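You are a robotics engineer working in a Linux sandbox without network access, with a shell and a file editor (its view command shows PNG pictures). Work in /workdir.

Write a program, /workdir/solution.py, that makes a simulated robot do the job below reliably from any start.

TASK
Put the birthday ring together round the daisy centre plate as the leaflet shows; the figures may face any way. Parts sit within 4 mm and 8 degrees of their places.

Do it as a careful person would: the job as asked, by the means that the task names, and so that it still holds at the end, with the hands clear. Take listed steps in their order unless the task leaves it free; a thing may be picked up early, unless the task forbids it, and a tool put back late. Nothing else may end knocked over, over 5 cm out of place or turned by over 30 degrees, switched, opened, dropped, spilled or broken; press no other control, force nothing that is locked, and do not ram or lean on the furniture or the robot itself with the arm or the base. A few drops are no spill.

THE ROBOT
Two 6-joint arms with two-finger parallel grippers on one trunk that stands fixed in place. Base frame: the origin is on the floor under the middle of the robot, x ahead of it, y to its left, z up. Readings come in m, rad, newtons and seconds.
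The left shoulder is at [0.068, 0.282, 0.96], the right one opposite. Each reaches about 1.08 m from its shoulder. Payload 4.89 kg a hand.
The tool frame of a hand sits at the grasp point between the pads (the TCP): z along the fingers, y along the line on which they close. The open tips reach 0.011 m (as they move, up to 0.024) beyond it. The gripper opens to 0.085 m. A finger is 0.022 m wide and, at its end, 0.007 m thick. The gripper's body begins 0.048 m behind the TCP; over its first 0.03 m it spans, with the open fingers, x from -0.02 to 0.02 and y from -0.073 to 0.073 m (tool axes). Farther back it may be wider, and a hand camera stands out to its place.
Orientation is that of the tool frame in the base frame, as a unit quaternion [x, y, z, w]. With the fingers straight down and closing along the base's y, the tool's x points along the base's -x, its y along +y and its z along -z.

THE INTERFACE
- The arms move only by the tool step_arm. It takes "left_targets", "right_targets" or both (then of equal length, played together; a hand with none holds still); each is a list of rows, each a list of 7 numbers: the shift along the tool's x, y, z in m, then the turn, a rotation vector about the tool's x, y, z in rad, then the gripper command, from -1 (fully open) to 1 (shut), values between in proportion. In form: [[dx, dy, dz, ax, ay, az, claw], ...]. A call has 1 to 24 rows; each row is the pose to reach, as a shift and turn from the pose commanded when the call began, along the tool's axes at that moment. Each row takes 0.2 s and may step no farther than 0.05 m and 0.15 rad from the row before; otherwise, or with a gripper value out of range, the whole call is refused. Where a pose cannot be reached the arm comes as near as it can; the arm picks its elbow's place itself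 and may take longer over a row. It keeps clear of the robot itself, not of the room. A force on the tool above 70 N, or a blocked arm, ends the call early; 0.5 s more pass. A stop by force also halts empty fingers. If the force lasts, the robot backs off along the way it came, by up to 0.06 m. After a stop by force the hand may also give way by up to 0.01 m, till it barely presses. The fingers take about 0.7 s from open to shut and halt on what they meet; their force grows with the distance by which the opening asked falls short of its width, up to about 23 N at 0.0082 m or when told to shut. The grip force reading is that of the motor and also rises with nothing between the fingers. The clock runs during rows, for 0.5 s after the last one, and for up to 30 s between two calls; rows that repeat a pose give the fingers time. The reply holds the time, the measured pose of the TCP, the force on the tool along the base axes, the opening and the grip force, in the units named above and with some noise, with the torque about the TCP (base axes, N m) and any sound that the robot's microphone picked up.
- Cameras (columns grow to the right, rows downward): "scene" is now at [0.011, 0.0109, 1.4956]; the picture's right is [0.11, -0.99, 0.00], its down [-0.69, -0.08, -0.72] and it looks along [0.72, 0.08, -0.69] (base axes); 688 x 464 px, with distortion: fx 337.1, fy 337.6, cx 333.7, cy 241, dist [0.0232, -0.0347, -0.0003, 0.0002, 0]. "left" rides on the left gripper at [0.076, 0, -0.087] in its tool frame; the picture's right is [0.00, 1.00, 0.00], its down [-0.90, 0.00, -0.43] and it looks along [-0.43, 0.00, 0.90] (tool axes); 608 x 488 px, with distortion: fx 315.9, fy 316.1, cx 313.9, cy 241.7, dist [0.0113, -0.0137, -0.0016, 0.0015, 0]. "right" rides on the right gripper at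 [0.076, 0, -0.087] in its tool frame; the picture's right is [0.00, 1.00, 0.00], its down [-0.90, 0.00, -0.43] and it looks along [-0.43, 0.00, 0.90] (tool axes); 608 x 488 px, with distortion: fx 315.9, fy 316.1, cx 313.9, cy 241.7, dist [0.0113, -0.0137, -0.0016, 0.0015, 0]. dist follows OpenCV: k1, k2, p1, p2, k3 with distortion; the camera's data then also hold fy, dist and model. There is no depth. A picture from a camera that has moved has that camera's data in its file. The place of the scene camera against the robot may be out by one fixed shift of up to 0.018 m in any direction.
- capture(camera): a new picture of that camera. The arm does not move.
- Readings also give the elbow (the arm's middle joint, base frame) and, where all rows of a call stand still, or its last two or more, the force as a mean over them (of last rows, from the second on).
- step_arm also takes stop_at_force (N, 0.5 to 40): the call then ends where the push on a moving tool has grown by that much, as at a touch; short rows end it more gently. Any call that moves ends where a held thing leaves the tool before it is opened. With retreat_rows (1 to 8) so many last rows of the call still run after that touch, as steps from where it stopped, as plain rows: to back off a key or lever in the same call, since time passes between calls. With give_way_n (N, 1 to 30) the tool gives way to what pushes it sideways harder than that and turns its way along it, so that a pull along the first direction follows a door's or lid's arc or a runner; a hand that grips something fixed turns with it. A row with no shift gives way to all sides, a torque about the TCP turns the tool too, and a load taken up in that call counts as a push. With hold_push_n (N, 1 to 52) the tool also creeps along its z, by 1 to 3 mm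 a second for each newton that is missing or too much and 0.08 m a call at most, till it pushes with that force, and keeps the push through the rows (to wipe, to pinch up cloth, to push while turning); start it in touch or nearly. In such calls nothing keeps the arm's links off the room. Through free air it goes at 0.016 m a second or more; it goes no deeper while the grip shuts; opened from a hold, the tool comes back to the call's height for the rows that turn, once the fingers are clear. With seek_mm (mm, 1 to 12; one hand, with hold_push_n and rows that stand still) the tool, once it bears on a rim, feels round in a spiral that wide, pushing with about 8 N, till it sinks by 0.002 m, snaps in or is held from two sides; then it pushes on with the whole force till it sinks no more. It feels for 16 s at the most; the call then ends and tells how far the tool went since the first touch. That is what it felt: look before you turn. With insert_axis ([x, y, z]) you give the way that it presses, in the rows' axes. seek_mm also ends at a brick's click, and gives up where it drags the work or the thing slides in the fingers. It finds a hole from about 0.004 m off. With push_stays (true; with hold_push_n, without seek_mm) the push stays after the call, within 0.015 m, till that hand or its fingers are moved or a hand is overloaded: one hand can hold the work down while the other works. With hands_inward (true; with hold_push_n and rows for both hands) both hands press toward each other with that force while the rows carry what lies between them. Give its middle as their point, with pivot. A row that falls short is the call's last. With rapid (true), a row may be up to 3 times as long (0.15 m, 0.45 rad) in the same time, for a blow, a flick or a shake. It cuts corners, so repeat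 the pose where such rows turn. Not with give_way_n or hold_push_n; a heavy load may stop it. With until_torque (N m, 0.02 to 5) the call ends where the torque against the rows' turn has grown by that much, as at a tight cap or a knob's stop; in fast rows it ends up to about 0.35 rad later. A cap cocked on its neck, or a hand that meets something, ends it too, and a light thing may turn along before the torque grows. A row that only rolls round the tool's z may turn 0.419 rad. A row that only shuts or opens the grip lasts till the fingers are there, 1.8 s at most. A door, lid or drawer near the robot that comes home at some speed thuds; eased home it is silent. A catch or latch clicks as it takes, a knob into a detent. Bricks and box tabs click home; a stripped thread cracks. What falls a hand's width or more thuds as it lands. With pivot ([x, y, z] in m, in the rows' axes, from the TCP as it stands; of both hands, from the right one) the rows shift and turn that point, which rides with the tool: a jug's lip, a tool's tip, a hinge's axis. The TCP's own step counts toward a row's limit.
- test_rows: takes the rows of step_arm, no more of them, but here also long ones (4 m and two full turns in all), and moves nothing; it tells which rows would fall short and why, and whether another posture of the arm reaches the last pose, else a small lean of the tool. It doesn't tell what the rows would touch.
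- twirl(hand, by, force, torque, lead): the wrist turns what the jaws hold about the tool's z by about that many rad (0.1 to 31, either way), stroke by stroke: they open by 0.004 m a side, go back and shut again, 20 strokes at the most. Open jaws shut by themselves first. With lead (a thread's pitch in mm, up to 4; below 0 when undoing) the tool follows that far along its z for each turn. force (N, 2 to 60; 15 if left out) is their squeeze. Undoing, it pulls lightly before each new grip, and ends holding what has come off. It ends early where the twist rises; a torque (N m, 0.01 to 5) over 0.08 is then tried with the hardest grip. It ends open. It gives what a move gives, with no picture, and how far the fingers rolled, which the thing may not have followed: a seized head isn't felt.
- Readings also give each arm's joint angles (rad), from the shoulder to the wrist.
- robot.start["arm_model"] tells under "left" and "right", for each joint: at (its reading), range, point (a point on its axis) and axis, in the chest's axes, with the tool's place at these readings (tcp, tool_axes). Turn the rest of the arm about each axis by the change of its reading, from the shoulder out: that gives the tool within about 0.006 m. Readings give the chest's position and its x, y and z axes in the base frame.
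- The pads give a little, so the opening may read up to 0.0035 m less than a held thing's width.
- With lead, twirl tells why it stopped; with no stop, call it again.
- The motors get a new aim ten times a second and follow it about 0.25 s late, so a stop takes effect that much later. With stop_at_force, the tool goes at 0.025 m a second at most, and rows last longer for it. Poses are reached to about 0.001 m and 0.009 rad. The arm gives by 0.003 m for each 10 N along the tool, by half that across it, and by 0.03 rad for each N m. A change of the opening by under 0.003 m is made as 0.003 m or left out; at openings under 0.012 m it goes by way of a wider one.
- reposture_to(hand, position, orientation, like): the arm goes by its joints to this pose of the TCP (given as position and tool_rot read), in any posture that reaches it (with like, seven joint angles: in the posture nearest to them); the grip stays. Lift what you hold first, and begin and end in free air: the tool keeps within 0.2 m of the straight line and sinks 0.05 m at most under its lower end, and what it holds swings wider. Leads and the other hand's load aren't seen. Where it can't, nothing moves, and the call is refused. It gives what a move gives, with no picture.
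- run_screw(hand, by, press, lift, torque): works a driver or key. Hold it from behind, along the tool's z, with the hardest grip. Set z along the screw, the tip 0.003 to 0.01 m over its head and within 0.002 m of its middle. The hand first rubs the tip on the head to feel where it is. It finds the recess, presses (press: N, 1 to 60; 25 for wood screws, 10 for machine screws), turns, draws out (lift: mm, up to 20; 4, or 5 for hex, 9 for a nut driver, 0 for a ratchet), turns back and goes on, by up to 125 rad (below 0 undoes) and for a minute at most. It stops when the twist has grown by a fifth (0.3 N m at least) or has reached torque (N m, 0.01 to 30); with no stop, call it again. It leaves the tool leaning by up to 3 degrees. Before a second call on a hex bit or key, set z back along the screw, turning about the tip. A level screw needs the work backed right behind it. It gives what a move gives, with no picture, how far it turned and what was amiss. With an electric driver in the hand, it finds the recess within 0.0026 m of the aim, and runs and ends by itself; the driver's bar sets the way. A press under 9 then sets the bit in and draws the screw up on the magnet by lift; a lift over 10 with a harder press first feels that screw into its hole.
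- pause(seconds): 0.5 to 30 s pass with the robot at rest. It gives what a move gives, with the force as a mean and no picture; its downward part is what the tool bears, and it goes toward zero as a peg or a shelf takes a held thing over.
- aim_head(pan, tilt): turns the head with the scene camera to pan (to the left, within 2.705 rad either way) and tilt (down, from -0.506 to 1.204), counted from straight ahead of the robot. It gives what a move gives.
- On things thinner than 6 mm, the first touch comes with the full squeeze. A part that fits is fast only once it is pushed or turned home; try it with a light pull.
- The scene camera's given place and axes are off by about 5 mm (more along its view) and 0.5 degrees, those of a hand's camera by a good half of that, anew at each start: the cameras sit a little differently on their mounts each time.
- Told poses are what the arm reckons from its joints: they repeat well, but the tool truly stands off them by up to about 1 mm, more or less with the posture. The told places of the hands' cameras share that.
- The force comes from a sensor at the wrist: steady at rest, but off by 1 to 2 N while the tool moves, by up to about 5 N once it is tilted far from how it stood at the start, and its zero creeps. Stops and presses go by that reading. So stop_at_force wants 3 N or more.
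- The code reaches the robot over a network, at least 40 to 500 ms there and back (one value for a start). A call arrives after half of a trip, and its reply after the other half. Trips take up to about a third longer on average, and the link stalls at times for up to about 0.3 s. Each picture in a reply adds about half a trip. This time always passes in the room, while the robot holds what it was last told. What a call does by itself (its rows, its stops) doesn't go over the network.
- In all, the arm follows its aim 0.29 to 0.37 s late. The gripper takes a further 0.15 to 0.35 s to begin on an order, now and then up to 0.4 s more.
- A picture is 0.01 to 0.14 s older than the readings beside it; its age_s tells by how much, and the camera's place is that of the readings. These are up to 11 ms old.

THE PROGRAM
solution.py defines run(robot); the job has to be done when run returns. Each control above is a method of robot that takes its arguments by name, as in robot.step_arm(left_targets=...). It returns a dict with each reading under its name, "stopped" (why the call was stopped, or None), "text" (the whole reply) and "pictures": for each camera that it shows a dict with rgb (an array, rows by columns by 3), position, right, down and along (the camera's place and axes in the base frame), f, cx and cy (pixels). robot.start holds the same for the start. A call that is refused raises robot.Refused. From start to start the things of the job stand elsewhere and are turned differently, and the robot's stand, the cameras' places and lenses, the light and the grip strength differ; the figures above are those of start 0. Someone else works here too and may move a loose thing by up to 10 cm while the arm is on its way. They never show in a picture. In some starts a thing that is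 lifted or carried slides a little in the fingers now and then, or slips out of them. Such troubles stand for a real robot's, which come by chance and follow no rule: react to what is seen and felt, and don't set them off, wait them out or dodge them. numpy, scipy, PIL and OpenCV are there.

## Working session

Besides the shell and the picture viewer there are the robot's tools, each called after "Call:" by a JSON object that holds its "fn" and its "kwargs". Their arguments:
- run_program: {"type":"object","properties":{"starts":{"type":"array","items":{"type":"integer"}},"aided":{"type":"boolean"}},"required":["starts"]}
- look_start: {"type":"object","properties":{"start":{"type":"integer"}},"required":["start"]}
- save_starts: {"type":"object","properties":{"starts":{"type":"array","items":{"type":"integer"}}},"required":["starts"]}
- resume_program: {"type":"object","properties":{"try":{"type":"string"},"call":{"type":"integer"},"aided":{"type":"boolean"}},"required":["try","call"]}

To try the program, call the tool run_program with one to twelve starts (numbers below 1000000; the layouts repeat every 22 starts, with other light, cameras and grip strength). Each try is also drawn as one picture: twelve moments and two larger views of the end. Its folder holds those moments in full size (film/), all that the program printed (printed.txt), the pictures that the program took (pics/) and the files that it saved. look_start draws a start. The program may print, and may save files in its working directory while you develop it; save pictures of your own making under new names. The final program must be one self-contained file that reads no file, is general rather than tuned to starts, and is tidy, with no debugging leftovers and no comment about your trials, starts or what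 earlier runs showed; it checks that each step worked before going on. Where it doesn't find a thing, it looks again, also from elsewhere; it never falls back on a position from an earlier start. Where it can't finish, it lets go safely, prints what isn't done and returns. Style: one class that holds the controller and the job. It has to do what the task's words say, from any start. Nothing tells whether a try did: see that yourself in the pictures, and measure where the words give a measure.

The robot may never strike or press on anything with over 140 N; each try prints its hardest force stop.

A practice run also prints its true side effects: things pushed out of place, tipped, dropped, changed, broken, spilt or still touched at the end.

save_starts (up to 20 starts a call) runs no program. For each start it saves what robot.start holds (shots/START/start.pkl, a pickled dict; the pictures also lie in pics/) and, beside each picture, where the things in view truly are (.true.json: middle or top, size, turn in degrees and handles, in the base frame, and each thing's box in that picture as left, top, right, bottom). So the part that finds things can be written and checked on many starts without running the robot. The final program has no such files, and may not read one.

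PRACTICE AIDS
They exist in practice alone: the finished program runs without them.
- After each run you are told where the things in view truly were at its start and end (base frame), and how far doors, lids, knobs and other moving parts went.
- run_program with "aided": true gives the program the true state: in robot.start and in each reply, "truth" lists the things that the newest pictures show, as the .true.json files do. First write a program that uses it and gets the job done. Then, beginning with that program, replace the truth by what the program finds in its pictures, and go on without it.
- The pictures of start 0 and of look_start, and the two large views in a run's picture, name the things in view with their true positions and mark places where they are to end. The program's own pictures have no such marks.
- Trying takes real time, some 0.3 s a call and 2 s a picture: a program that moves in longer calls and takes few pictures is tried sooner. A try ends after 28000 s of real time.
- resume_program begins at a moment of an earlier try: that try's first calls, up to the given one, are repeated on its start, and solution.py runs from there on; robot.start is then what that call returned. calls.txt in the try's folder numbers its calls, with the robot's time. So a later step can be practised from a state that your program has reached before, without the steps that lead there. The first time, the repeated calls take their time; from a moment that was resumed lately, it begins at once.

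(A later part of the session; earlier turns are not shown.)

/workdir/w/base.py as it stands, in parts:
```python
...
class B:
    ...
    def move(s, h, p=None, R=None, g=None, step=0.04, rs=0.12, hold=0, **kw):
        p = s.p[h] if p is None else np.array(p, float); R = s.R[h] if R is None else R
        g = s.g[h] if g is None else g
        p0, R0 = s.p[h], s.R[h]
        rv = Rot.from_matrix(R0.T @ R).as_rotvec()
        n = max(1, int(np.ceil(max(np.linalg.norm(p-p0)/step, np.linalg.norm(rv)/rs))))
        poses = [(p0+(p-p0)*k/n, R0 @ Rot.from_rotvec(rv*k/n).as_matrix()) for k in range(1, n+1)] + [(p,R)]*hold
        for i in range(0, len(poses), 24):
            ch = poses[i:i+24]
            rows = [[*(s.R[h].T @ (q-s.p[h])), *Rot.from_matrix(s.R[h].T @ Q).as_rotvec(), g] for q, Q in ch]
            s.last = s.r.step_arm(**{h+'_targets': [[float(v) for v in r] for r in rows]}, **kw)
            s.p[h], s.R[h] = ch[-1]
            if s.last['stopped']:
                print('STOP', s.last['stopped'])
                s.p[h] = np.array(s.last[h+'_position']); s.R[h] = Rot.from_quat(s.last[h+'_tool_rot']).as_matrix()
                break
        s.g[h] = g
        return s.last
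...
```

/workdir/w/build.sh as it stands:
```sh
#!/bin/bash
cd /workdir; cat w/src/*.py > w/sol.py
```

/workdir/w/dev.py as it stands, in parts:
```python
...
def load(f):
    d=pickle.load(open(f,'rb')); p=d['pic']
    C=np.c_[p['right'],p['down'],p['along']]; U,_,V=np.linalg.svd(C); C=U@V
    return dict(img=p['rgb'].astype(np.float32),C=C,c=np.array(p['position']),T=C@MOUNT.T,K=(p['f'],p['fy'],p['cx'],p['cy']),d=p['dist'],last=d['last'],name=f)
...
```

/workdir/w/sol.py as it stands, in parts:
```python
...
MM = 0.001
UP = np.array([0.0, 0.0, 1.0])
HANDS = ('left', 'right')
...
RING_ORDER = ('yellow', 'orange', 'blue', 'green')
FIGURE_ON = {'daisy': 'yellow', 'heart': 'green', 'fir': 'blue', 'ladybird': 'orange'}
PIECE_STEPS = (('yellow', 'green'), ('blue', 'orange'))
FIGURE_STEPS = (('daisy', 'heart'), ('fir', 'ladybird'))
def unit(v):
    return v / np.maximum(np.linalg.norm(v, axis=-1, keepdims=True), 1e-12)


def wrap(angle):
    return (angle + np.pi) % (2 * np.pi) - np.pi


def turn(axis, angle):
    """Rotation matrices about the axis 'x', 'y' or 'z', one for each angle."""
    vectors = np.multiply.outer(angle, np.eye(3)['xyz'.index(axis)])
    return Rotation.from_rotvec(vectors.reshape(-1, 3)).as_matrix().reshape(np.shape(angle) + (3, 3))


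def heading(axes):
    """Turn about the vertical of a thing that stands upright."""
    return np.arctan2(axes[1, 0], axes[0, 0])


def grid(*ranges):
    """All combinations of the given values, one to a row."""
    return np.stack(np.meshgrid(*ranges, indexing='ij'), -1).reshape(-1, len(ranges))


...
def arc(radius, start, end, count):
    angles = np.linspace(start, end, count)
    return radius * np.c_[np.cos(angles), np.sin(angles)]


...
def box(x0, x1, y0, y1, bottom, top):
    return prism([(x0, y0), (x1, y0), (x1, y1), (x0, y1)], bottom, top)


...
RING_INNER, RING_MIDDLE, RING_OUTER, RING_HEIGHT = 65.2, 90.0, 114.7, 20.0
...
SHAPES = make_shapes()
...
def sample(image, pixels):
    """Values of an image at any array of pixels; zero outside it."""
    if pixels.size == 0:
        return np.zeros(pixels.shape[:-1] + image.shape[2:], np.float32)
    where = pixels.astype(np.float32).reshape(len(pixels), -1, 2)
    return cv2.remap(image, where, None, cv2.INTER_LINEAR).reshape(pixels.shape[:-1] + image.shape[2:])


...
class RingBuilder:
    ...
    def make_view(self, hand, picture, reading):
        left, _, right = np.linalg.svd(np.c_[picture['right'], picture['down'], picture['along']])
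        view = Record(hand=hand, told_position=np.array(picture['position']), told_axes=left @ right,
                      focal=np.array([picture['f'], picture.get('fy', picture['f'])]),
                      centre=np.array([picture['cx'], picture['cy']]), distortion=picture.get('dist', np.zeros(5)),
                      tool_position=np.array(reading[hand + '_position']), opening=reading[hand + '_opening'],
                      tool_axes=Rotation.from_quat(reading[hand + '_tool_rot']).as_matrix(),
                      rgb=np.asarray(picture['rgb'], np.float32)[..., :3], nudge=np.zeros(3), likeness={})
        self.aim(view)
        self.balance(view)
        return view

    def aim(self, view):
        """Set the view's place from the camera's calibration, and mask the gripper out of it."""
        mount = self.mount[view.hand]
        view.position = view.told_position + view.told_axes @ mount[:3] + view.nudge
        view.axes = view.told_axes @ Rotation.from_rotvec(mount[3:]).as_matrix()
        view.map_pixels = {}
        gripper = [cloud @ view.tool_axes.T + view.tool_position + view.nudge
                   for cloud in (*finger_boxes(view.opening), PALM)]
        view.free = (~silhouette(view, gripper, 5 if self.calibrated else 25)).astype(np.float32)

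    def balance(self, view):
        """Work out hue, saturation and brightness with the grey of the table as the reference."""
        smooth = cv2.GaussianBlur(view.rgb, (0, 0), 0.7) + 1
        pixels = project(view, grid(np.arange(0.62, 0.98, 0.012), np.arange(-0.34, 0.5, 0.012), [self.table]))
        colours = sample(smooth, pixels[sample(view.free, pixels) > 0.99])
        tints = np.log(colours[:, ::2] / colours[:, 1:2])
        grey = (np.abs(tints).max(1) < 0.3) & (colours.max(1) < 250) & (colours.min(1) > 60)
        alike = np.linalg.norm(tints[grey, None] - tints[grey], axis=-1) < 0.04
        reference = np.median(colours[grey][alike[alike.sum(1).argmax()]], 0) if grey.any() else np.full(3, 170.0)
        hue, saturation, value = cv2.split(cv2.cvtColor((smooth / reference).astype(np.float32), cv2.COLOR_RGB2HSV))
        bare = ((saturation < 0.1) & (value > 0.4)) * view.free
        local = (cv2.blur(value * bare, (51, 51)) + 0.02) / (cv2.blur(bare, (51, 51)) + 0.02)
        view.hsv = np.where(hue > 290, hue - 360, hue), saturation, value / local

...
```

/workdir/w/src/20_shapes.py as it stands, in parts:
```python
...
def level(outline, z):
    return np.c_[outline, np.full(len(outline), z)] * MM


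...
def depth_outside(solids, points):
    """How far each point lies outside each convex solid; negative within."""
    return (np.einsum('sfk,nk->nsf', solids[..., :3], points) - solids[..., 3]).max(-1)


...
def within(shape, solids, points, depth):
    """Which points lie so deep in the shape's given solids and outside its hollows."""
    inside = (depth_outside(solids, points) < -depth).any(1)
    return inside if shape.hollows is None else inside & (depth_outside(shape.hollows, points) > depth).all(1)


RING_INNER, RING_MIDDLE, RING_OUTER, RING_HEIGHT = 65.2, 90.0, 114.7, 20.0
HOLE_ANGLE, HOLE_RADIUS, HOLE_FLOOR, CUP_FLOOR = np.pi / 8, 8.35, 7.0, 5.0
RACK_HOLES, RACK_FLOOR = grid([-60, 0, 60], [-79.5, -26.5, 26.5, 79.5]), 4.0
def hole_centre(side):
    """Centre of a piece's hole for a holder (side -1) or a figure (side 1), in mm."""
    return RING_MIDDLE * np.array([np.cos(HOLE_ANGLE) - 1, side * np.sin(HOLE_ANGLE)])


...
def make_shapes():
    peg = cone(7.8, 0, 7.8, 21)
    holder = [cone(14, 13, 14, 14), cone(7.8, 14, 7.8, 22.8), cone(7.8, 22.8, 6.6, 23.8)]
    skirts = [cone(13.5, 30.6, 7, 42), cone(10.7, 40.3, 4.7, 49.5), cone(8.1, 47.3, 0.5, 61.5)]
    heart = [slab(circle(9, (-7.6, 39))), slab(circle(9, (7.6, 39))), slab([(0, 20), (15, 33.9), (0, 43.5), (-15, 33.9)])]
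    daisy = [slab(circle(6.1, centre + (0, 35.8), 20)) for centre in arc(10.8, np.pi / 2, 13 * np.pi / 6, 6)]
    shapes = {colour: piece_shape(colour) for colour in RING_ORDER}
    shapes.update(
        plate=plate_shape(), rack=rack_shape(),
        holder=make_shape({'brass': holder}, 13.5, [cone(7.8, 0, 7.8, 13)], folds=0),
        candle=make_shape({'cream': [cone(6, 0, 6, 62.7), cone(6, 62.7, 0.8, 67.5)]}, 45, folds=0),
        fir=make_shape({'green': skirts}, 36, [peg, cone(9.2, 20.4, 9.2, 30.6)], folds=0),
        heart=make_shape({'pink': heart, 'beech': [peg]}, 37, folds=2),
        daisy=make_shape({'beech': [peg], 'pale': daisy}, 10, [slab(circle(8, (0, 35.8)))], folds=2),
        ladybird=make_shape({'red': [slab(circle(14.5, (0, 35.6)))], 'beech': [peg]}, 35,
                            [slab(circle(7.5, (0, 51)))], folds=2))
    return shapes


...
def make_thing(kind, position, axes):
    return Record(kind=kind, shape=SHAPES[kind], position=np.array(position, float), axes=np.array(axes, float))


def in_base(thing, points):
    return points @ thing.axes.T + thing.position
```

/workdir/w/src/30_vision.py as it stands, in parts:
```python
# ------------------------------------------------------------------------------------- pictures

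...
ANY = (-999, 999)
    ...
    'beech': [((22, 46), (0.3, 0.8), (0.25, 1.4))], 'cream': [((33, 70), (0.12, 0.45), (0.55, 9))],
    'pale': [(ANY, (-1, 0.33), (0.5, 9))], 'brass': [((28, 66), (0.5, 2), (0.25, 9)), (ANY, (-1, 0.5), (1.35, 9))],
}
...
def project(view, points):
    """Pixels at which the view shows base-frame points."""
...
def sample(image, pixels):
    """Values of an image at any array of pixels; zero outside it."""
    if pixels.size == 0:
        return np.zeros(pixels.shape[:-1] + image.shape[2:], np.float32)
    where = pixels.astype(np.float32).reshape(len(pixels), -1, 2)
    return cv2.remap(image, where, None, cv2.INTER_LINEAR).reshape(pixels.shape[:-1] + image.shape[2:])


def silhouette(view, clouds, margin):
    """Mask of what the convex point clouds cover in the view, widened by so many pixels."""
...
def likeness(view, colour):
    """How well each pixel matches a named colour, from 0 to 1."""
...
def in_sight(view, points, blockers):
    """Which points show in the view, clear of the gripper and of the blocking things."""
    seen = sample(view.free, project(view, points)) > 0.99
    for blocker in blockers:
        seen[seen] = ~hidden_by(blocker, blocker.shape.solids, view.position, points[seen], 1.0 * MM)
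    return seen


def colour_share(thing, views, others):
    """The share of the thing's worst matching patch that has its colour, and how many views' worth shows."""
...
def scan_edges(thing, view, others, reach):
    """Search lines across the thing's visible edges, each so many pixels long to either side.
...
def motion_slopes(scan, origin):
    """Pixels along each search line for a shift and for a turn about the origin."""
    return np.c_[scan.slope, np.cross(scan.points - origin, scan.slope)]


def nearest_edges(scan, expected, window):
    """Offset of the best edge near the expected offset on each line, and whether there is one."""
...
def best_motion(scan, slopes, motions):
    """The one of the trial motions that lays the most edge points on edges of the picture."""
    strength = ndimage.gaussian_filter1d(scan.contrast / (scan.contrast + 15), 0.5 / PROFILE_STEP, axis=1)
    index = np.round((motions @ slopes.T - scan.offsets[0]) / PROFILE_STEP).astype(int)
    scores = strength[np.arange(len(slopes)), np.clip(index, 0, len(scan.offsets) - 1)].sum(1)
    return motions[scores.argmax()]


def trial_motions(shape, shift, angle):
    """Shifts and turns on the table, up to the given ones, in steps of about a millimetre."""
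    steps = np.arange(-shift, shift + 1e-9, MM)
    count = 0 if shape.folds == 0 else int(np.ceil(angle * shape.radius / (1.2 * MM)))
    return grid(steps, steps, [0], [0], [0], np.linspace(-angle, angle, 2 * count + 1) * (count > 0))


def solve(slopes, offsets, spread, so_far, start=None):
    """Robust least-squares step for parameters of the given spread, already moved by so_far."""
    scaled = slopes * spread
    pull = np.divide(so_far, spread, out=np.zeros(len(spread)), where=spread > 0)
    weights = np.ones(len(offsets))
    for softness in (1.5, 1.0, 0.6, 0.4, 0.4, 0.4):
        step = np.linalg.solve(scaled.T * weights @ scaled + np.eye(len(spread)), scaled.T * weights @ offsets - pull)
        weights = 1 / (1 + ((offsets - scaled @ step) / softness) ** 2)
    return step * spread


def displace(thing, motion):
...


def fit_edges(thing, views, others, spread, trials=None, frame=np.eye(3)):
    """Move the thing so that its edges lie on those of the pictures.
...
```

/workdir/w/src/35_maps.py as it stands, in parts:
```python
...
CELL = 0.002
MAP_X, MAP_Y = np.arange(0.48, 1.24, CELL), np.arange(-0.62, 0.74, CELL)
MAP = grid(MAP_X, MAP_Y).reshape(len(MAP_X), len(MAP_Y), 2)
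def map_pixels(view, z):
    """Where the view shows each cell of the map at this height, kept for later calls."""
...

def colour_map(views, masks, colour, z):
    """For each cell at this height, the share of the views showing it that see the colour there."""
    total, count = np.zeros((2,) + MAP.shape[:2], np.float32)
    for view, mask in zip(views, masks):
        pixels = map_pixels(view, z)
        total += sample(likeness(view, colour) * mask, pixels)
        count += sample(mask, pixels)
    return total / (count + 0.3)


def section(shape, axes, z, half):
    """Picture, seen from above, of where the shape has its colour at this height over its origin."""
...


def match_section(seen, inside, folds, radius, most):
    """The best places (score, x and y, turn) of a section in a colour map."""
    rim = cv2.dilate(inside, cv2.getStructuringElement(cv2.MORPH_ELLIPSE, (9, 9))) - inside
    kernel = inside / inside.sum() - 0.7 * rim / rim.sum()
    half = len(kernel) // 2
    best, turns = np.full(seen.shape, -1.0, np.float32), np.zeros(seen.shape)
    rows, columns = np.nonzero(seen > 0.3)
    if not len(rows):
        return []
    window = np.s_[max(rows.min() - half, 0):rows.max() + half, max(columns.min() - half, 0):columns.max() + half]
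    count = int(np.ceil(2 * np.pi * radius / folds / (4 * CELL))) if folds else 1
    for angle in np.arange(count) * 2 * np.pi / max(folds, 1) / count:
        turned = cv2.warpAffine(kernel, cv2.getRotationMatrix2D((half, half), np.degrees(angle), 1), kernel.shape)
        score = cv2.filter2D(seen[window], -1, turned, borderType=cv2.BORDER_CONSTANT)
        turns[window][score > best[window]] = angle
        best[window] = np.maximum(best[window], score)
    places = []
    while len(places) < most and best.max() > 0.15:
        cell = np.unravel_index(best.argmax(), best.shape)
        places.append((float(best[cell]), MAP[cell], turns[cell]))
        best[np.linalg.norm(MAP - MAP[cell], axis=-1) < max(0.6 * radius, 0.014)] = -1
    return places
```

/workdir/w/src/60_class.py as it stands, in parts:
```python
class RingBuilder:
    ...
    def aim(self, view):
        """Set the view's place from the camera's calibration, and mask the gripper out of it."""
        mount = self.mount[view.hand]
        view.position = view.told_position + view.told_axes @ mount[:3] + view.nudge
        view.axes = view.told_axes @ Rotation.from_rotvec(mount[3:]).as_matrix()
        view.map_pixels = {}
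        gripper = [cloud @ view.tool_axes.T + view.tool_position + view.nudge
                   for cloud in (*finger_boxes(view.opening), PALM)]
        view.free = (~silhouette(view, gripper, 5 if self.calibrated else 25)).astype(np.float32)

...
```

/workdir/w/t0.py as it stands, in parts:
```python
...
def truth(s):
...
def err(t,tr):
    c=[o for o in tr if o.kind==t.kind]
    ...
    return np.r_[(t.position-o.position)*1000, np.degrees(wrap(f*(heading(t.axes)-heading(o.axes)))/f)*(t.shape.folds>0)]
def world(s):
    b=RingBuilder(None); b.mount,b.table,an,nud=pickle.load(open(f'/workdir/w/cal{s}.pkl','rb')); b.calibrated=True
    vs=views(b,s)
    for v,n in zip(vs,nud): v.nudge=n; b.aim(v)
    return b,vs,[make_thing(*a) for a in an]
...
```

View /tmp/t.png

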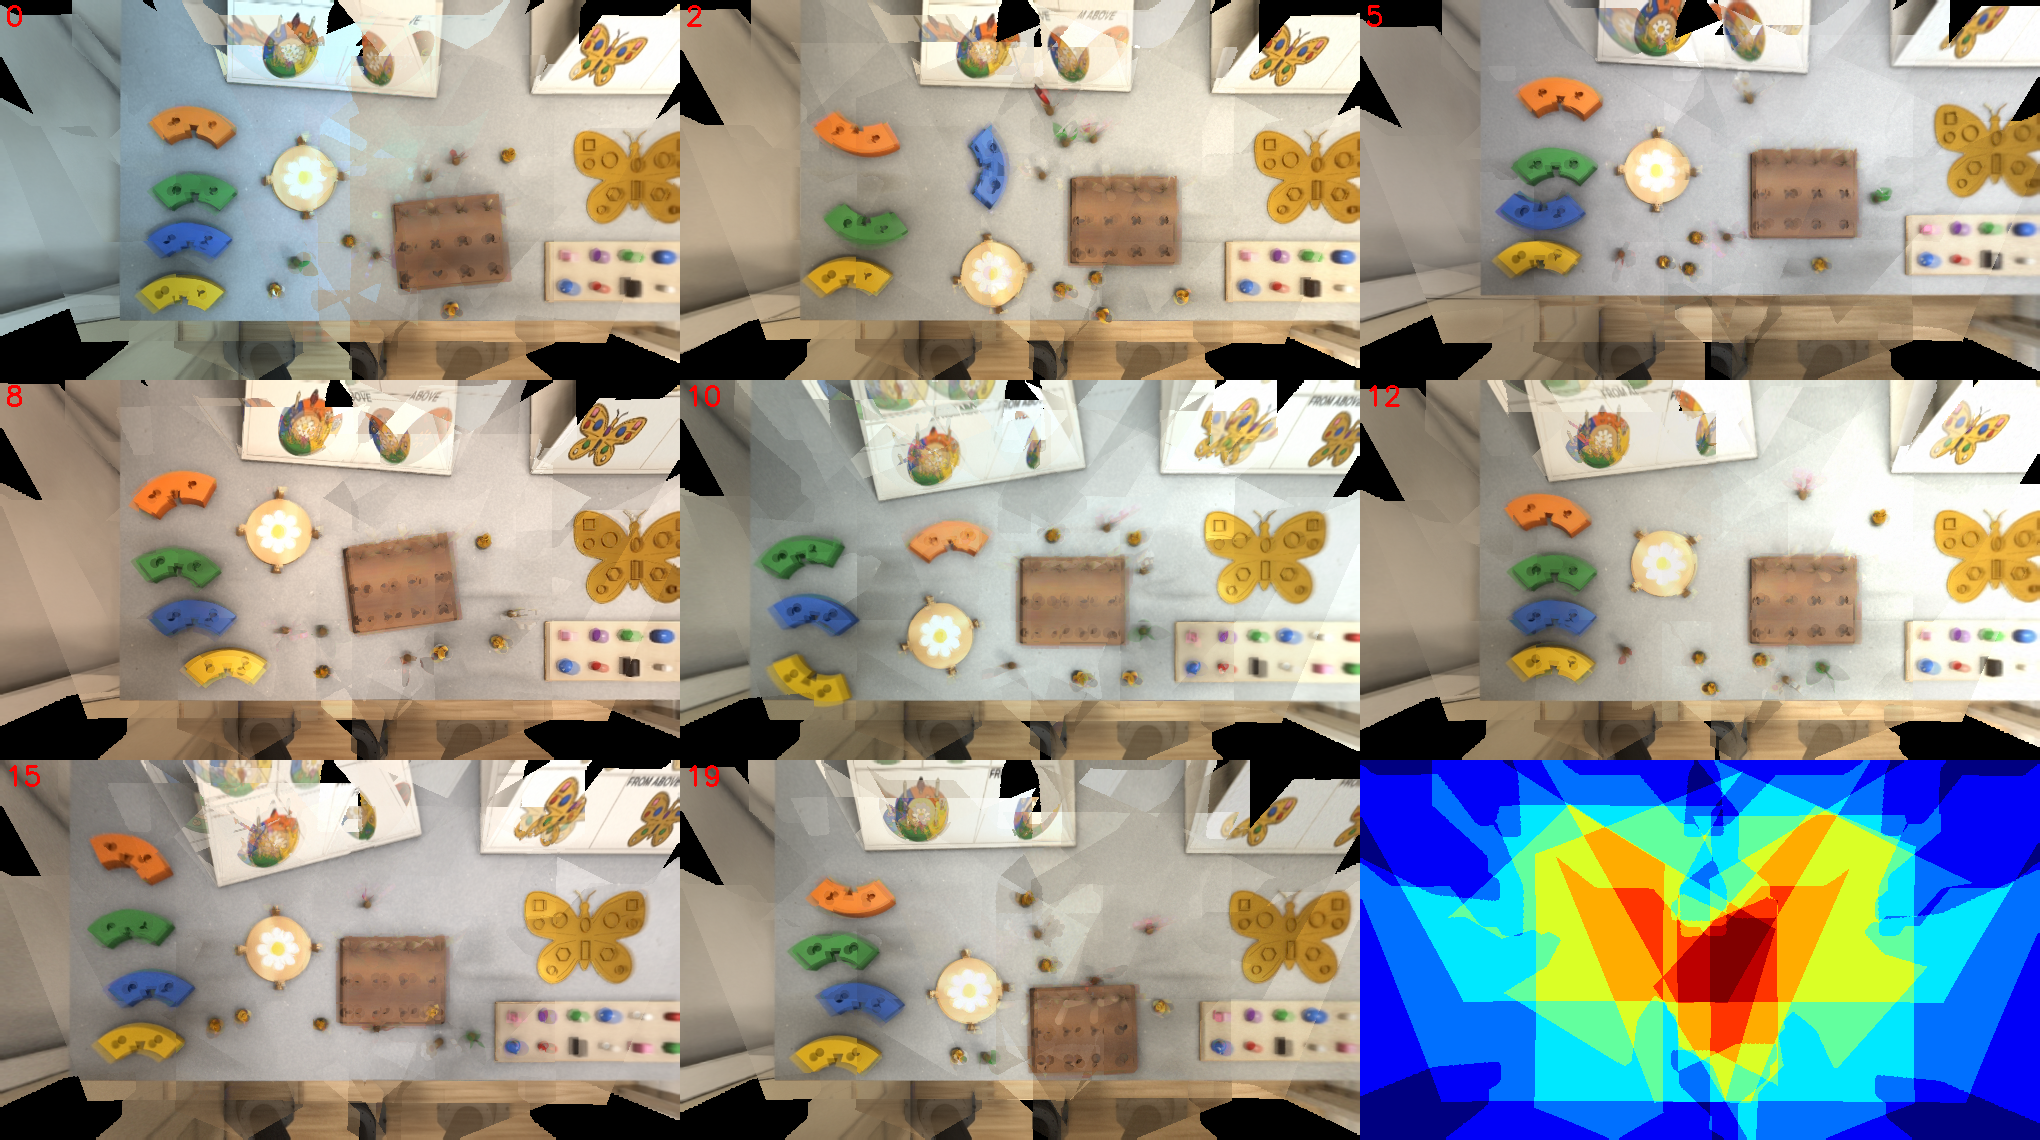

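```bash
cd /workdir; ls runs/012_start10 runs/012_start10/pics | head -50 | tr '\n' ' '; cat runs/012_start10/pics/001*.json | head -c 600; echo; head -5 runs/012_start10/calls.txt; df -h /workdir | tail -1
cd w/src; cat >> 35_maps.py <<'E'
LEAFLET_WIDTH, LEAFLET_HEIGHT, LEAFLET_LEAN = 0.42, 0.28, 0.42


def step_maps(views, z):
    """Maps of the colour's change along x and along y, and of the rise in brightness along x."""
    totals, count = np.zeros((3,) + MAP.shape[:2], np.float32), np.zeros(MAP.shape[:2], np.float32)
    for view in views:
        pixels = map_pixels(view, z)
        shown = cv2.erode(sample(view.free, pixels), np.ones((9, 9), np.uint8)) > 0.99
        colour = np.log(sample(view.rgb, pixels) + 10)
        changes = [np.linalg.norm(ndimage.correlate1d(colour, [-1, 0, 1], axis), axis=-1) for axis in (0, 1)]
        rise = ndimage.correlate1d(colour.mean(-1), np.array([0, -1.5, -1.5, 0, 1, 1, 1]) / 3, 0)
        totals += np.minimum([*changes, rise], 0.15) / 0.15 * shown
        count += shown
    return totals / np.maximum(count, 1), count > 0


def find_table(views, z):
    """The table's front and left edges and the foot of each leaflet that stands on it."""
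    (across_x, across_y, rise), shown = step_maps(views, z)
    rows, columns = (MAP_X > 0.52) & (MAP_X < 0.72), (MAP_Y > -0.3) & (MAP_Y < 0.45)
    front = MAP_X[rows][np.percentile(across_x[rows][:, columns], 35, axis=1).argmax()]
    rows, columns = (MAP_X > front + 0.02) & (MAP_X < 1.1), (MAP_Y > 0.4) & (MAP_Y < 0.7)
    left = MAP_Y[columns][np.percentile(across_y[rows][:, columns], 35, axis=0).argmax()]
    evidence = ((np.maximum(rise, 0) - 0.35) * shown).astype(np.float32)
    half = int(LEAFLET_WIDTH / 2 / CELL)
    line = np.zeros((2 * half + 1,) * 2, np.float32)
    line[half] = 1 / len(line)
    angles = np.arange(-0.4, 0.41, 0.0125)
    scores = np.array([cv2.filter2D(evidence[MAP_X > 0.84], -1, cv2.warpAffine(
        line, cv2.getRotationMatrix2D((half, half), np.degrees(angle), 1), line.shape),
        borderType=cv2.BORDER_CONSTANT) for angle in angles])
    cells = MAP[MAP_X > 0.84]
    scores[:, cells[..., 0] < 0.94] = -1
    leaflets = []
    while scores.max() > 0.15:
        angle, *cell = np.unravel_index(scores.argmax(), scores.shape)
        foot = cells[tuple(cell)]
        leaflets.append(Record(position=np.array([*foot, z]), axes=turn('z', angles[angle])))
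        scores[:, np.abs(cells[..., 1] - foot[1]) < 0.9 * LEAFLET_WIDTH] = -1
    return Record(front=front, left=left, leaflets=leaflets)


def table_top(table):
    """Mask of the map's cells that lie on the table and before the leaflets."""
    mask = (MAP[..., 0] > table.front) & (MAP[..., 1] < table.left) & (MAP[..., 0] < 1.16)
    for leaflet in table.leaflets:
        local = (MAP - leaflet.position[:2]) @ leaflet.axes[:2, :2]
        mask &= (local[..., 0] < -0.005) | (np.abs(local[..., 1]) > LEAFLET_WIDTH / 2 + 0.005)
    return mask


def cells_of(points):
    """Map column and row of base-frame points, as pixels."""
    return (points[..., 1::-1] - (MAP_Y[0], MAP_X[0])) / CELL


def height_map(things, floor):
    """How high the things stand over the floor in each cell."""
    heights = np.zeros(MAP.shape[:2], np.float32)
    for thing in things:
        for cloud in thing.shape.corners if thing.shape.radius > 0.03 else [thing.shape.points]:
            cloud = in_base(thing, cloud)
            outline = cv2.convexHull(np.round(cells_of(cloud) * 16).astype(np.int32))
            top = np.ceil((cloud[:, 2].max() - floor - 0.4 * MM) / MM) * MM
            np.maximum(heights, cv2.fillConvexPoly(np.zeros_like(heights), outline, top, shift=4), out=heights)
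    return heights


def distance_to(mask):
    return cv2.distanceTransform((~mask).astype(np.uint8), cv2.DIST_L2, 5) * CELL


E
cat > 40_arm.py <<'E'
# ------------------------------------------------------------------------------------- the robot's body
# A stance is (x, y, z, yaw, tilt) of a hand whose fingers close along a level line. At yaw 0 and
# tilt 0 they point down with the camera toward the robot; a positive tilt points them ahead.

FULL_OPENING, PAD_WIDTH = 0.085, 0.022
SIDE = {'left': 1, 'right': -1}
UPPER_ARM, FOREARM, WRIST_OFFSET, WRIST_LINK, HAND_LENGTH = 0.425, 0.392, 0.134, 0.1, 0.242
MOST_STRETCH, MOST_ROLL = 0.809, 2.85
PALM = np.vstack(box(-22, 22, -44, 44, -85, -48))


def finger_tip(opening):
    """How far the finger tips reach beyond the grasp point."""
    return np.sqrt(0.0575 ** 2 - (opening / 2 - 0.0055) ** 2) - 0.033


def finger_lofts(opening):
    """One finger's pad, its backing and the links that carry it, in the tool frame."""
    pad, tip = opening / 2 / MM, finger_tip(opening) / MM

    def cut(half, inner, outer, z):
        return level([(-half, inner), (half, inner), (half, outer), (-half, outer)], z)

    knuckle = cut(20, pad, pad + 31, tip - 46)
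    return [(cut(11, pad, pad + 14, tip - 7), cut(11, pad, pad + 7, tip)), box(-11, 11, pad, pad + 14, tip - 36, tip - 7),
            (knuckle, cut(14, pad, pad + 16, tip - 36)), (cut(20, 0, 56 + 0.4 * pad, -78), knuckle)]


def finger_clouds(opening):
    return [np.vstack(loft) * (1, side, 1) for loft in finger_lofts(opening) for side in (1, -1)]


def surface_points(loft, step):
    """Points spread over the faces of a four-sided loft."""
    low, high = loft
    counts = [int(np.ceil(np.linalg.norm(span) / step)) + 1 for span in (low[1] - low[0], low[3] - low[0], high[0] - low[0])]
    shares = grid(*[np.linspace(0, 1, count) for count in counts])
    a, b, c = shares[(shares % 1 == 0).any(1)].T[..., None]
    corners = low[:, None] * (1 - c) + high[:, None] * c
    return (corners[0] * (1 - a) + corners[1] * a) * (1 - b) + (corners[3] * (1 - a) + corners[2] * a) * b


def hand_points(opening):
    """Points on the fingers, the gripper's body and the camera, in the tool frame."""
    finger = np.vstack([surface_points(loft, step) for loft, step in zip(finger_lofts(opening), (0.006, 0.008, 0.012, 0.02))])
    body = [box(-38, 38, -46, 46, -125, -70), box(-24, 24, -46, 46, -70, -46), box(-62, -38, -30, 30, -128, -77),
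            box(38, 64, -12, 12, -120, -92), box(62, 100, -20, 20, -118, -80)]
    return np.vstack([finger, finger * (1, -1, 1), *[surface_points(loft, 0.016) for loft in body]])


def tool_axes(stances):
    return turn('z', stances[..., 3]) @ turn('y', -stances[..., 4]) * (-1, 1, -1)


def stance_of(position, axes):
    yaw = np.arctan2(-axes[..., 0, 1], axes[..., 1, 1])
    tilt = np.arctan2(axes[..., 0, 2] * np.cos(yaw) + axes[..., 1, 2] * np.sin(yaw), -axes[..., 2, 2])
    return np.concatenate([position, yaw[..., None], tilt[..., None]], -1)


def raised(stances, lift):
    return stances + np.multiply.outer(lift, (0, 0, 1, 0, 0))


def posture(hand, stances):
    """How the arm stands for each stance: its bearing, stretch and wrist roll, and balls round its links."""
    axes = tool_axes(stances)
    along, side = axes[..., 2], SIDE[hand]
    shoulder = np.array([0.06, 0.42 * side, 0.96])
    wrist = stances[..., :3] - HAND_LENGTH * along
    offset = wrist - shoulder
    bearing = np.arctan2(offset[..., 1], offset[..., 0]) + side * np.arcsin(
        np.minimum(WRIST_OFFSET / np.linalg.norm(offset[..., :2], axis=-1), 1))
    sideways = turn('z', bearing)[..., 1]
    link = unit(np.cross(along, sideways))
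    knee = wrist - WRIST_LINK * link
    forearm_end = knee + side * WRIST_OFFSET * sideways
    stretch = np.linalg.norm(forearm_end - shoulder, axis=-1, keepdims=True)
    outward = (forearm_end - shoulder) / stretch
    run = np.minimum((stretch ** 2 + UPPER_ARM ** 2 - FOREARM ** 2) / (2 * stretch), UPPER_ARM)
    elbow = shoulder + outward * run + np.cross(outward, sideways) * np.sqrt(UPPER_ARM ** 2 - run ** 2)
    balls = [(wrist + 0.08 * along, 0.042), (wrist, 0.055), (knee, 0.055), ((knee + forearm_end) / 2, 0.045),
             (forearm_end - side * 0.007 * sideways, 0.065)]
    balls += [(forearm_end + share * (elbow - forearm_end), 0.048) for share in (0.2, 0.4, 0.6)]
    return Record(bearing=bearing, stretch=stretch[..., 0], roll=np.arccos(np.clip(-(link * axes[..., 0]).sum(-1), -1, 1)),
                  centres=np.stack([centre for centre, _ in balls], -2), radii=np.array([radius for _, radius in balls]))


def unwound(hand, stance):
    """The same stance with the yaw at which the wrist's last joint takes it up."""
    bearing = posture(hand, stance).bearing
    return np.r_[stance[:3], bearing + wrap(stance[3] - bearing), stance[4]]


def eased(path, step, angle_step):
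    """Stances along a polygon that set off and arrive gently and keep within the given steps."""
    spans = np.diff(path, axis=0)
    rows = np.maximum(np.linalg.norm(spans[:, :3], axis=1) / step, np.linalg.norm(spans[:, 3:], axis=1) / angle_step)
    along = np.r_[0, np.cumsum(rows + 1e-9)]
    count = int(np.ceil(along[-1] + 1))
    speeds = np.minimum(np.minimum(np.arange(count), np.arange(count)[::-1]) + 0.5, 1)
    marks = np.cumsum(speeds) / speeds.sum() * along[-1]
    return np.array([np.interp(marks, along, column) for column in path.T]).T


# ------------------------------------------------------------------------------------- grips

TILTS = np.radians([0, 8, -8, 15, -15, 22, -22, 29, -29, 35, -35, 41, -41])
YAWS = np.radians(np.arange(0, 360, 15))


def make_grip(centre, yaw, tilt, width, floor, cost=0.0):
    """A hand's pose in an upright part's frame, with the pads centred on a point and ending at the floor height."""
    lean, rise = max(abs(tilt), 1e-6), centre[2] - floor
    back = -rise * np.tan(lean)
    ahead = min(rise / np.tan(lean), back + PAD_WIDTH / np.cos(lean))
    sign = 1 if tilt >= 0 else -1
    axes = tool_axes(np.array([0, 0, 0, yaw, tilt]))
    corner = centre - turn('z', yaw) @ (sign * (back + ahead) / 2, 0, rise)
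    position = corner - axes @ (sign * PAD_WIDTH / 2, 0, finger_tip(width))
    return Record(position=position, axes=axes, width=width, centre=centre, cost=cost + (tilt / 0.3) ** 2)


def upright_grips(kind):
    """Every way to hold an upright part that also leaves room for the fingers where it belongs."""
    if kind in RING_ORDER:
        holds = [((*(arc(RING_MIDDLE, angle, angle, 1)[0] - (RING_MIDDLE, 0)), RING_HEIGHT), angle + side * np.pi / 2,
                  50.5, 10, 3 * abs(angle)) for angle in np.radians([0, 16, -16, 30, -30]) for side in (1, -1)]
    elif kind == 'plate':
        holds = [((*arc(72.2, angle, angle, 1)[0], 17), angle + side * np.pi / 2, 14.7, 10, 0)
                 for angle in np.arange(4) * np.pi / 2 for side in (1, -1)]
    elif SHAPES[kind].folds:
        holds = [((0, 0, 36), quarter * np.pi / 2, 32 if quarter % 2 else 8, 24.5, 4 * (quarter % 2)) for quarter in range(4)]
    else:
        height, width, floor = {'holder': (21, 15.6, 15.7), 'candle': (50, 12, 35), 'fir': (31, 27, 21)}[kind]
        holds = [((0, 0, height), yaw, width, floor, 0) for yaw in YAWS]
    return [make_grip(np.array(centre) * MM, yaw, tilt, width * MM, floor * MM, cost)
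            for centre, yaw, width, floor, cost in holds for tilt in TILTS]


GRIPS = {kind: upright_grips(kind) for kind in SHAPES if kind != 'rack'}


def grip_stance(thing, grip):
    return stance_of(in_base(thing, grip.position), thing.axes @ grip.axes)


E
cd ..; ./build.sh; cat > t7.py <<'E'
from t0 import *
for s in map(int,sys.argv[1:]):
    b,vs,an=world(s); t0=time.time(); T=find_table(vs,b.table)
    print(s,'%.1fs %.3f %.3f'%(time.time()-t0,T.front,T.left),[(*np.round(l.position[:2],3).tolist(),round(float(heading(l.axes)),2)) for l in T.leaflets])
for v in vs[:5]:
    d=stance_of(v.tool_position,v.tool_axes); p=posture(v.hand,d); print(d,p.bearing,p.stretch,p.roll)
for k in range(5): 
    l=pickle.load(open(f'sv{s}/s_left{k}.pkl','rb'))['last']; q=l['left_joint angles']; print(q,np.sqrt(.425**2+.392**2+2*.425*.392*np.cos(q[3])))
print(hand_points(.03).shape)
E
sed -i 's/finger_boxes(view.opening)/finger_clouds(view.opening)/' src/60_class.py; ./build.sh; python t7.py $(seq 0 19)
```

```text
runs/012_start10: calls.txt film film.png pics printed.txt s_left0.pkl s_left0.png s_left1.pkl s_left1.png s_left2.pkl s_left2.png s_left3.pkl s_left3.png s_left4.pkl s_left4.png s_right0.pkl s_right0.png s_right1.pkl s_right1.png s_right2.pkl s_right2.png s_right3.pkl s_right3.png s_right4.pkl s_right4.png solution.py  runs/012_start10/pics: 000_left.json 000_left.png 000_right.json 000_right.png 000_scene.json 000_scene.png 003_left.json 003_left.png 006_left.json 006_left.png 008_left.json 008_left.png 012_left.json 012_left.png 015_left.json 015_left.png 019_right.json 019_right.png 021_right.json 021_right.png 023_right.json 
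1 2.5 s step_arm
2 4.0 s step_arm
3 4.1 s capture
4 5.6 s step_arm
5 5.7 s capture
/dev/vda        252G  2.1G   80G   3% /
0 0.6s 0.598 0.498 [(1.06, 0.076, -0.07), (1.052, -0.538, 0.0)]
1 0.6s 0.598 0.498 [(1.056, 0.026, 0.04), (1.05, -0.538, 0.0)]
2 0.6s 0.598 0.498 [(1.064, 0.048, -0.02), (1.054, -0.54, 0.0)]
3 0.6s 0.598 0.498 [(1.082, 0.176, -0.04), (1.052, -0.538, 0.0)]
4 0.6s 0.598 0.498 [(1.076, 0.158, 0.04), (1.054, -0.538, 0.0)]
5 0.6s 0.648 0.498 [(1.104, 0.054, -0.05), (1.106, -0.538, 0.0)]
6 0.6s 0.598 0.500 [(1.08, 0.15, -0.04), (1.054, -0.538, 0.0)]
7 0.6s 0.598 0.548 [(1.054, 0.088, 0.2), (1.056, -0.49, 0.0)]
8 0.6s 0.598 0.500 [(1.064, 0.046, -0.07), (1.05, -0.534, 0.0)]
9 0.6s 0.598 0.498 [(1.082, 0.182, 0.05), (1.054, -0.54, 0.0)]
10 0.6s 0.598 0.598 [(1.03, 0.136, 0.16), (1.052, -0.436, 0.0)]
11 0.6s 0.598 0.548 [(1.054, 0.276, -0.09), (1.056, -0.488, 0.0)]
12 0.6s 0.598 0.500 [(1.06, 0.152, 0.13), (1.054, -0.538, 0.0)]
13 0.6s 0.598 0.548 [(1.032, 0.228, -0.01), (1.052, -0.486, 0.0)]
14 0.6s 0.598 0.498 [(1.038, 0.25, -0.1), (1.054, -0.54, 0.0)]
15 0.6s 0.596 0.600 [(1.038, 0.098, 0.25), (1.054, -0.436, 0.0)]
16 0.6s 0.598 0.498 [(1.064, 0.128, 0.03), (1.056, -0.542, 0.0)]
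17 0.6s 0.598 0.500 [(1.07, 0.032, -0.07), (1.052, -0.536, 0.0)]
18 0.6s 0.598 0.500 [(1.074, 0.024, 0.01), (1.052, -0.538, 0.0)]
19 0.6s 0.598 0.550 [(1.064, 0.158, 0.03), (1.054, -0.486, 0.0)]
[ 0.72  0.27  1.04 -0.    0.  ] -0.024484014089989514 0.646901873864172 0.02448401408998645
[0.85 0.27 1.01 0.   0.2 ] -0.0208142379212643 0.7015386846060953 0.020594076548884833
[ 0.8   0.24  0.97 -1.57 -0.  ] -0.05614167901709721 0.6969454453600971 1.5146546477777991
[0.78 0.22 0.99 1.57 0.25] -0.17623232844551778 0.7097114531052904 1.7533834993278656
[ 0.88  0.2   0.93  2.6  -0.15] -0.08243374807905557 0.7281810209436654 2.684783665256204
[0.024, 0.417, 0.0, 1.316, 1.733, 1.571, 0.024] 0.6467391274675335
[0.021, 0.665, 0.0, 1.077, 1.943, 1.578, 0.021] 0.7015814335733424
[0.056, 0.672, 0.0, 1.098, 1.768, 1.571, -1.515] 0.6971519386557418
[0.176, 0.677, 0.0, 1.04, 1.677, 1.815, 1.754] 0.7091978494820481
[0.084, 0.843, 0.0, 0.944, 1.922, 1.508, 2.686] 0.7278244893086832
(776, 3)cat: 'runs/012_start10/pics/001*.json': No such file or directory
```

```bash
cd /workdir/w/src
python - <<'E'
f='35_maps.py'; s=open(f).read()
s=s.replace("    return Record(front=front, left=left, leaflets=leaflets)","    return front, left, leaflets")
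s=s.replace('''def colour_map(views, masks, colour, z):''','''def colour_map(views, colour, z):''').replace('''    for view, mask in zip(views, masks):
        pixels = map_pixels(view, z)
        total += sample(likeness(view, colour) * mask, pixels)
        count += sample(mask, pixels)''','''    for view in views:
        pixels = map_pixels(view, z)
        total += sample(likeness(view, colour) * view.free, pixels)
        count += sample(view.free, pixels)''')
s=s.replace("def match_section(seen, inside, folds, radius, most):","def match_section(seen, allowed, inside, folds, radius, most):")
s=s.replace("np.nonzero(seen > 0.3)","np.nonzero((seen > 0.3) & allowed)")
s=s.replace("    places = []\n","    places = []\n    best[~allowed] = -1\n")
s=s.replace("places.append((float(best[cell]), MAP[cell], turns[cell]))","places.append((MAP[cell], turns[cell]))").replace("The best places (score, x and y, turn) of a section in a colour map.","The best places and turns of a section among the allowed cells of a colour map.")
open(f,'w').write(s)
f='30_vision.py'; s=open(f).read()
s=s.replace("    'pale': [","    'tinted': [(ANY, (0.17, 2), (0.25, 9))], 'vivid': [(ANY, (0.3, 2), (0.35, 9))],\n    'pale': [")
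s=s.replace("def solve(slopes, offsets, spread, so_far, start=None):","def solve(slopes, offsets, spread, so_far):")
open(f,'w').write(s)
E
cat > 50_plan.py <<'E'
# ------------------------------------------------------------------------------------- planning

FINGER_GAP = 0.006          # between an open pad and the part
LEAST_ROOM = 0.003          # between the robot and anything else
CLUTTER_HEIGHT = 0.024      # taken for whatever lies on the table and is no part of the kit


def make_field(things, table):
    """What stands on the table, as distances to the cells that reach each height."""
    heights = np.maximum(height_map(things, table.z), table.clutter * np.float32(CLUTTER_HEIGHT))
    levels = np.unique(heights[heights > 0])
    return Record(table=table, top=heights.max(), levels=[(z, distance_to(heights >= z)) for z in levels])


def room_around(field, points, radii):
    """Free room round balls; heights are known better than places and count threefold."""
    table = field.table
    height = points[..., 2] - radii - table.z
    past_left = points[..., 1] + radii - table.left
    door_handle = np.maximum(np.maximum(0.015 - past_left, points[..., 0] - radii - table.front - 0.02), height - 0.31)
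    room = np.minimum(np.minimum(3 * height, 0.065 - past_left), door_handle)
    for leaflet in table.leaflets:
        ahead, aside, above = np.moveaxis((points - leaflet.position) @ leaflet.axes, -1, 0)
        outside = np.maximum((LEAFLET_LEAN * above - ahead) * 0.92, np.abs(aside) - LEAFLET_WIDTH / 2 - 0.005)
        room = np.minimum(room, np.maximum(outside, above - LEAFLET_HEIGHT) - radii - 0.008)
    low = height < field.top + 0.005
    cells = np.clip(cells_of(points[low]), 0, (len(MAP_Y) - 1, len(MAP_X) - 1))
    height, radii, least = height[low], np.broadcast_to(radii, low.shape)[low], room[low]
    for z, distance in field.levels:
        beside = sample(distance, cells) - CELL / 2 - radii
        least = np.minimum(least, np.hypot(np.maximum(beside, 0), 3 * np.maximum(height - z, 0)))
    room[low] = least
    return room


def stance_room(field, hand, stances, opening):
    """The least room that arm and hand have in each stance."""
    arm = posture(hand, stances)
    points = hand_points(opening) @ np.swapaxes(tool_axes(stances), 1, 2) + stances[:, None, :3]
    return np.minimum(room_around(field, points, 0.0).min(1), room_around(field, arm.centres, arm.radii).min(1))


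def stance_costs(field, hand, stances, widths):
    """How awkward each stance is, with the way straight up from it; infinite where it is impossible."""
    rows = np.concatenate([stances, np.broadcast_to(widths, stances.shape[:-1])[..., None]], -1).reshape(-1, 6)
    rows[:, 3] = wrap(rows[:, 3])
    rows, inverse = np.unique(np.round(rows, 4), axis=0, return_inverse=True)
    arm, lifted = posture(hand, rows[:, :5]), posture(hand, raised(rows[:, :5], field.top + 0.03))
    stretch = np.maximum(arm.stretch, lifted.stretch)
    possible = (stretch < MOST_STRETCH) & (np.maximum(arm.roll, np.abs(wrap(rows[:, 3] - arm.bearing))) < MOST_ROLL)
    room = np.zeros(len(rows))
    for width in np.unique(rows[possible, 5]):
        group = possible & (rows[:, 5] == width)
        room[group] = stance_room(field, hand, rows[group, :5], width + 2 * FINGER_GAP)
    costs = (3 * np.maximum((0.012 - room) / 0.009, 0) ** 2 + 2 * np.maximum((stretch - 0.78) / 0.029, 0) ** 2
             + 0.1 * arm.roll)
    return np.where(room >= LEAST_ROOM, costs, np.inf)[inverse].reshape(stances.shape[:-1])


def grip_costs(field, hand, poses, grips):
    """The cost of each grip (columns) on a part in each of the poses (rows)."""
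    origins, axes = np.array([pose.position for pose in poses]), np.array([pose.axes for pose in poses])
    positions = np.einsum('pij,gj->pgi', axes, [grip.position for grip in grips]) + origins[:, None]
    stances = stance_of(positions, axes[:, None] @ np.array([grip.axes for grip in grips]))
    return stance_costs(field, hand, stances, np.array([grip.width for grip in grips]))


def all_turns(kind, position, axes=np.eye(3)):
    """A part at one place, in every turn about the vertical that is tried."""
    return [make_thing(kind, position, turned @ axes) for turned in turn('z', YAWS)]


def footprint_room(distance, pose):
    """The least value of a distance map under a part."""
    return sample(distance, cells_of(in_base(pose, pose.shape.points))).min()


def nearest_first(cells, costs, apart, most):
    """The cheapest of the cells, none nearer to an earlier one than given."""
    chosen, costs = [], costs.copy()
    while len(chosen) < most and np.isfinite(costs).any():
        chosen.append(cells[costs.argmin()])
        costs[np.linalg.norm(cells - chosen[-1], axis=1) < apart] = np.inf
    return chosen


E
cat > 60_class.py <<'E'
# ------------------------------------------------------------------------------------- the job

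LARGE_PARTS = ('rack', *RING_ORDER, 'plate')
SMALL_PARTS = {'holder': 4, 'fir': 1, 'heart': 1, 'ladybird': 1, 'daisy': 1, 'candle': 4}
PARK = {'left': (0.42, 0.3, 1.02, 0, 0), 'right': (0.42, -0.4, 1.02, 0, 0)}
HUB = {'left': (0.62, 0.08), 'right': (0.62, -0.12)}
SURVEY = {
    'left': [(0.715, 0.27, 1.04, 0, 0), (0.85, 0.27, 1.01, 0, 0.2), (0.8, 0.245, 0.975, -1.57, 0),
             (0.9, 0.07, 0.99, 0, 0.3), (0.88, 0.2, 0.94, 2.5, -0.15), (0.78, 0.215, 0.995, 1.57, 0.25),
             (0.7, 0.14, 0.99, 0, -0.4)],
    'right': [(0.715, -0.15, 1.04, 0, 0), (0.85, -0.15, 1.01, 0, 0.2), (0.8, -0.225, 0.975, 1.57, 0),
              (0.72, -0.06, 0.99, 0, -0.4), (0.76, -0.045, 0.995, -1.57, 0.25), (0.86, -0.145, 0.94, -2.3, -0.15)],
}
MOST_SETBACKS = 12


class RingBuilder:
    """Drives the robot through the job. A step that fails raises RuntimeError, and a new survey follows."""

    def __init__(self, robot):
        self.robot = robot
        self.reading = dict(robot.start)
        self.claw = {hand: -1.0 for hand in HANDS}
        self.mount = {hand: np.zeros(6) for hand in HANDS}
        self.calibrated = False
        self.table = Record(z=0.74, front=0.6, left=0.55, leaflets=[], clutter=np.zeros(MAP.shape[:2], bool))
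        self.things = []
        self.load = None
        self.surveys = 0
        self.random = np.random.default_rng(0)

    # --------------------------------------------------------------------------------- moving

    def pose(self, hand):
        return np.array(self.reading[hand + '_position']), Rotation.from_quat(self.reading[hand + '_tool_rot']).as_matrix()

    def stance(self, hand):
        return unwound(hand, stance_of(*self.pose(hand)))

    def follow(self, hand, stances, **options):
        """Play the stances as rows; returns why the arm stopped early, if it did."""
        position, axes = self.pose(hand)
        for rows in np.array_split(stances, int(np.ceil(len(stances) / 20))):
            turns = Rotation.from_matrix(axes.T @ tool_axes(rows)).as_rotvec()
            targets = np.c_[(rows[:, :3] - position) @ axes, turns, np.full(len(rows), self.claw[hand])]
            self.reading.update(self.robot.step_arm(**{hand + '_targets': targets.tolist()}, **options))
            self.track_load()
            if self.reading['stopped']:
                return self.reading['stopped']
            position, axes = rows[-1, :3], tool_axes(rows[-1])
        return None

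    def glide(self, hand, path):
        """Go through free air along the stances, and check that the hand arrived."""
        rows = eased(np.vstack([self.stance(hand), path]), 0.032 if self.load else 0.045, 0.12)
        stopped = self.follow(hand, np.vstack([rows, rows[-1]]))
        if stopped or np.linalg.norm(self.pose(hand)[0] - rows[-1, :3]) > 0.015:
            raise RuntimeError(f'the {hand} hand did not arrive: {stopped or "out of reach"}')

    def feel_down(self, hand, stance, step):
        """Go gently to the stance or to a touch; returns by how much the hand stayed above it."""
        self.follow(hand, eased(np.array([self.stance(hand), unwound(hand, stance)]), step, 0.05), stop_at_force=5)
        return self.pose(hand)[0][2] - stance[2]

    def set_opening(self, hand, opening):
        self.claw[hand] = float(np.clip(1 - 2 * opening / FULL_OPENING, -1, 1))
        self.reading.update(self.robot.step_arm(**{hand + '_targets': [[0.0] * 6 + [self.claw[hand]]] * 2}))

    def track_load(self):
        """Keep the held part's pose up to date, and notice when it is gone."""
        if self.load:
            load = self.load
            if self.reading[load.hand + '_opening'] < load.width - min(0.006, load.width / 2):
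                self.load = None
                raise RuntimeError(f'the {load.thing.kind} slipped out of the fingers')
            position, axes = self.pose(load.hand)
            load.thing.position, load.thing.axes = position + axes @ load.position, axes @ load.axes

    def standing(self, *apart):
        """The known things but for the held one and those named."""
        apart = (*apart, self.load.thing) if self.load else apart
        return [thing for thing in self.things if not any(thing is other for other in apart)]

    def aloft(self, stance, field):
        """The stance, raised if need be so that the hand and its load clear everything on the table."""
        points = hand_points(0.0)
        if self.load:
            points = np.vstack([points, in_base(self.load, self.load.thing.shape.points)])
        lowest = stance[2] + (points @ tool_axes(stance)[2]).min()
        return raised(stance, max(self.table.z + field.top + 0.015 - lowest, 0))

    def travel(self, hand, goal, opening=None):
        """Go up, across and down to the stance, drawn in toward the robot where reach or room ask for it."""
        other = HANDS[1 - HANDS.index(hand)]
        if np.linalg.norm(goal[:3] - np.array(PARK[hand][:3])) > 0.01 < np.linalg.norm(self.pose(other)[0] - PARK[other][:3]) - 0.02:
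            self.travel(other, np.array(PARK[other], float))
        field = make_field(self.standing(), self.table)
        here, goal = self.stance(hand), unwound(hand, goal)
        start, end = self.aloft(here, field), self.aloft(goal, field)
        if start[2] > here[2] + 2 * MM:
            self.glide(hand, [start])
        if opening is not None:
            self.claw[hand] = float(np.clip(1 - 2 * opening / FULL_OPENING, -1, 1))
        line = np.linspace(start, end, 17)
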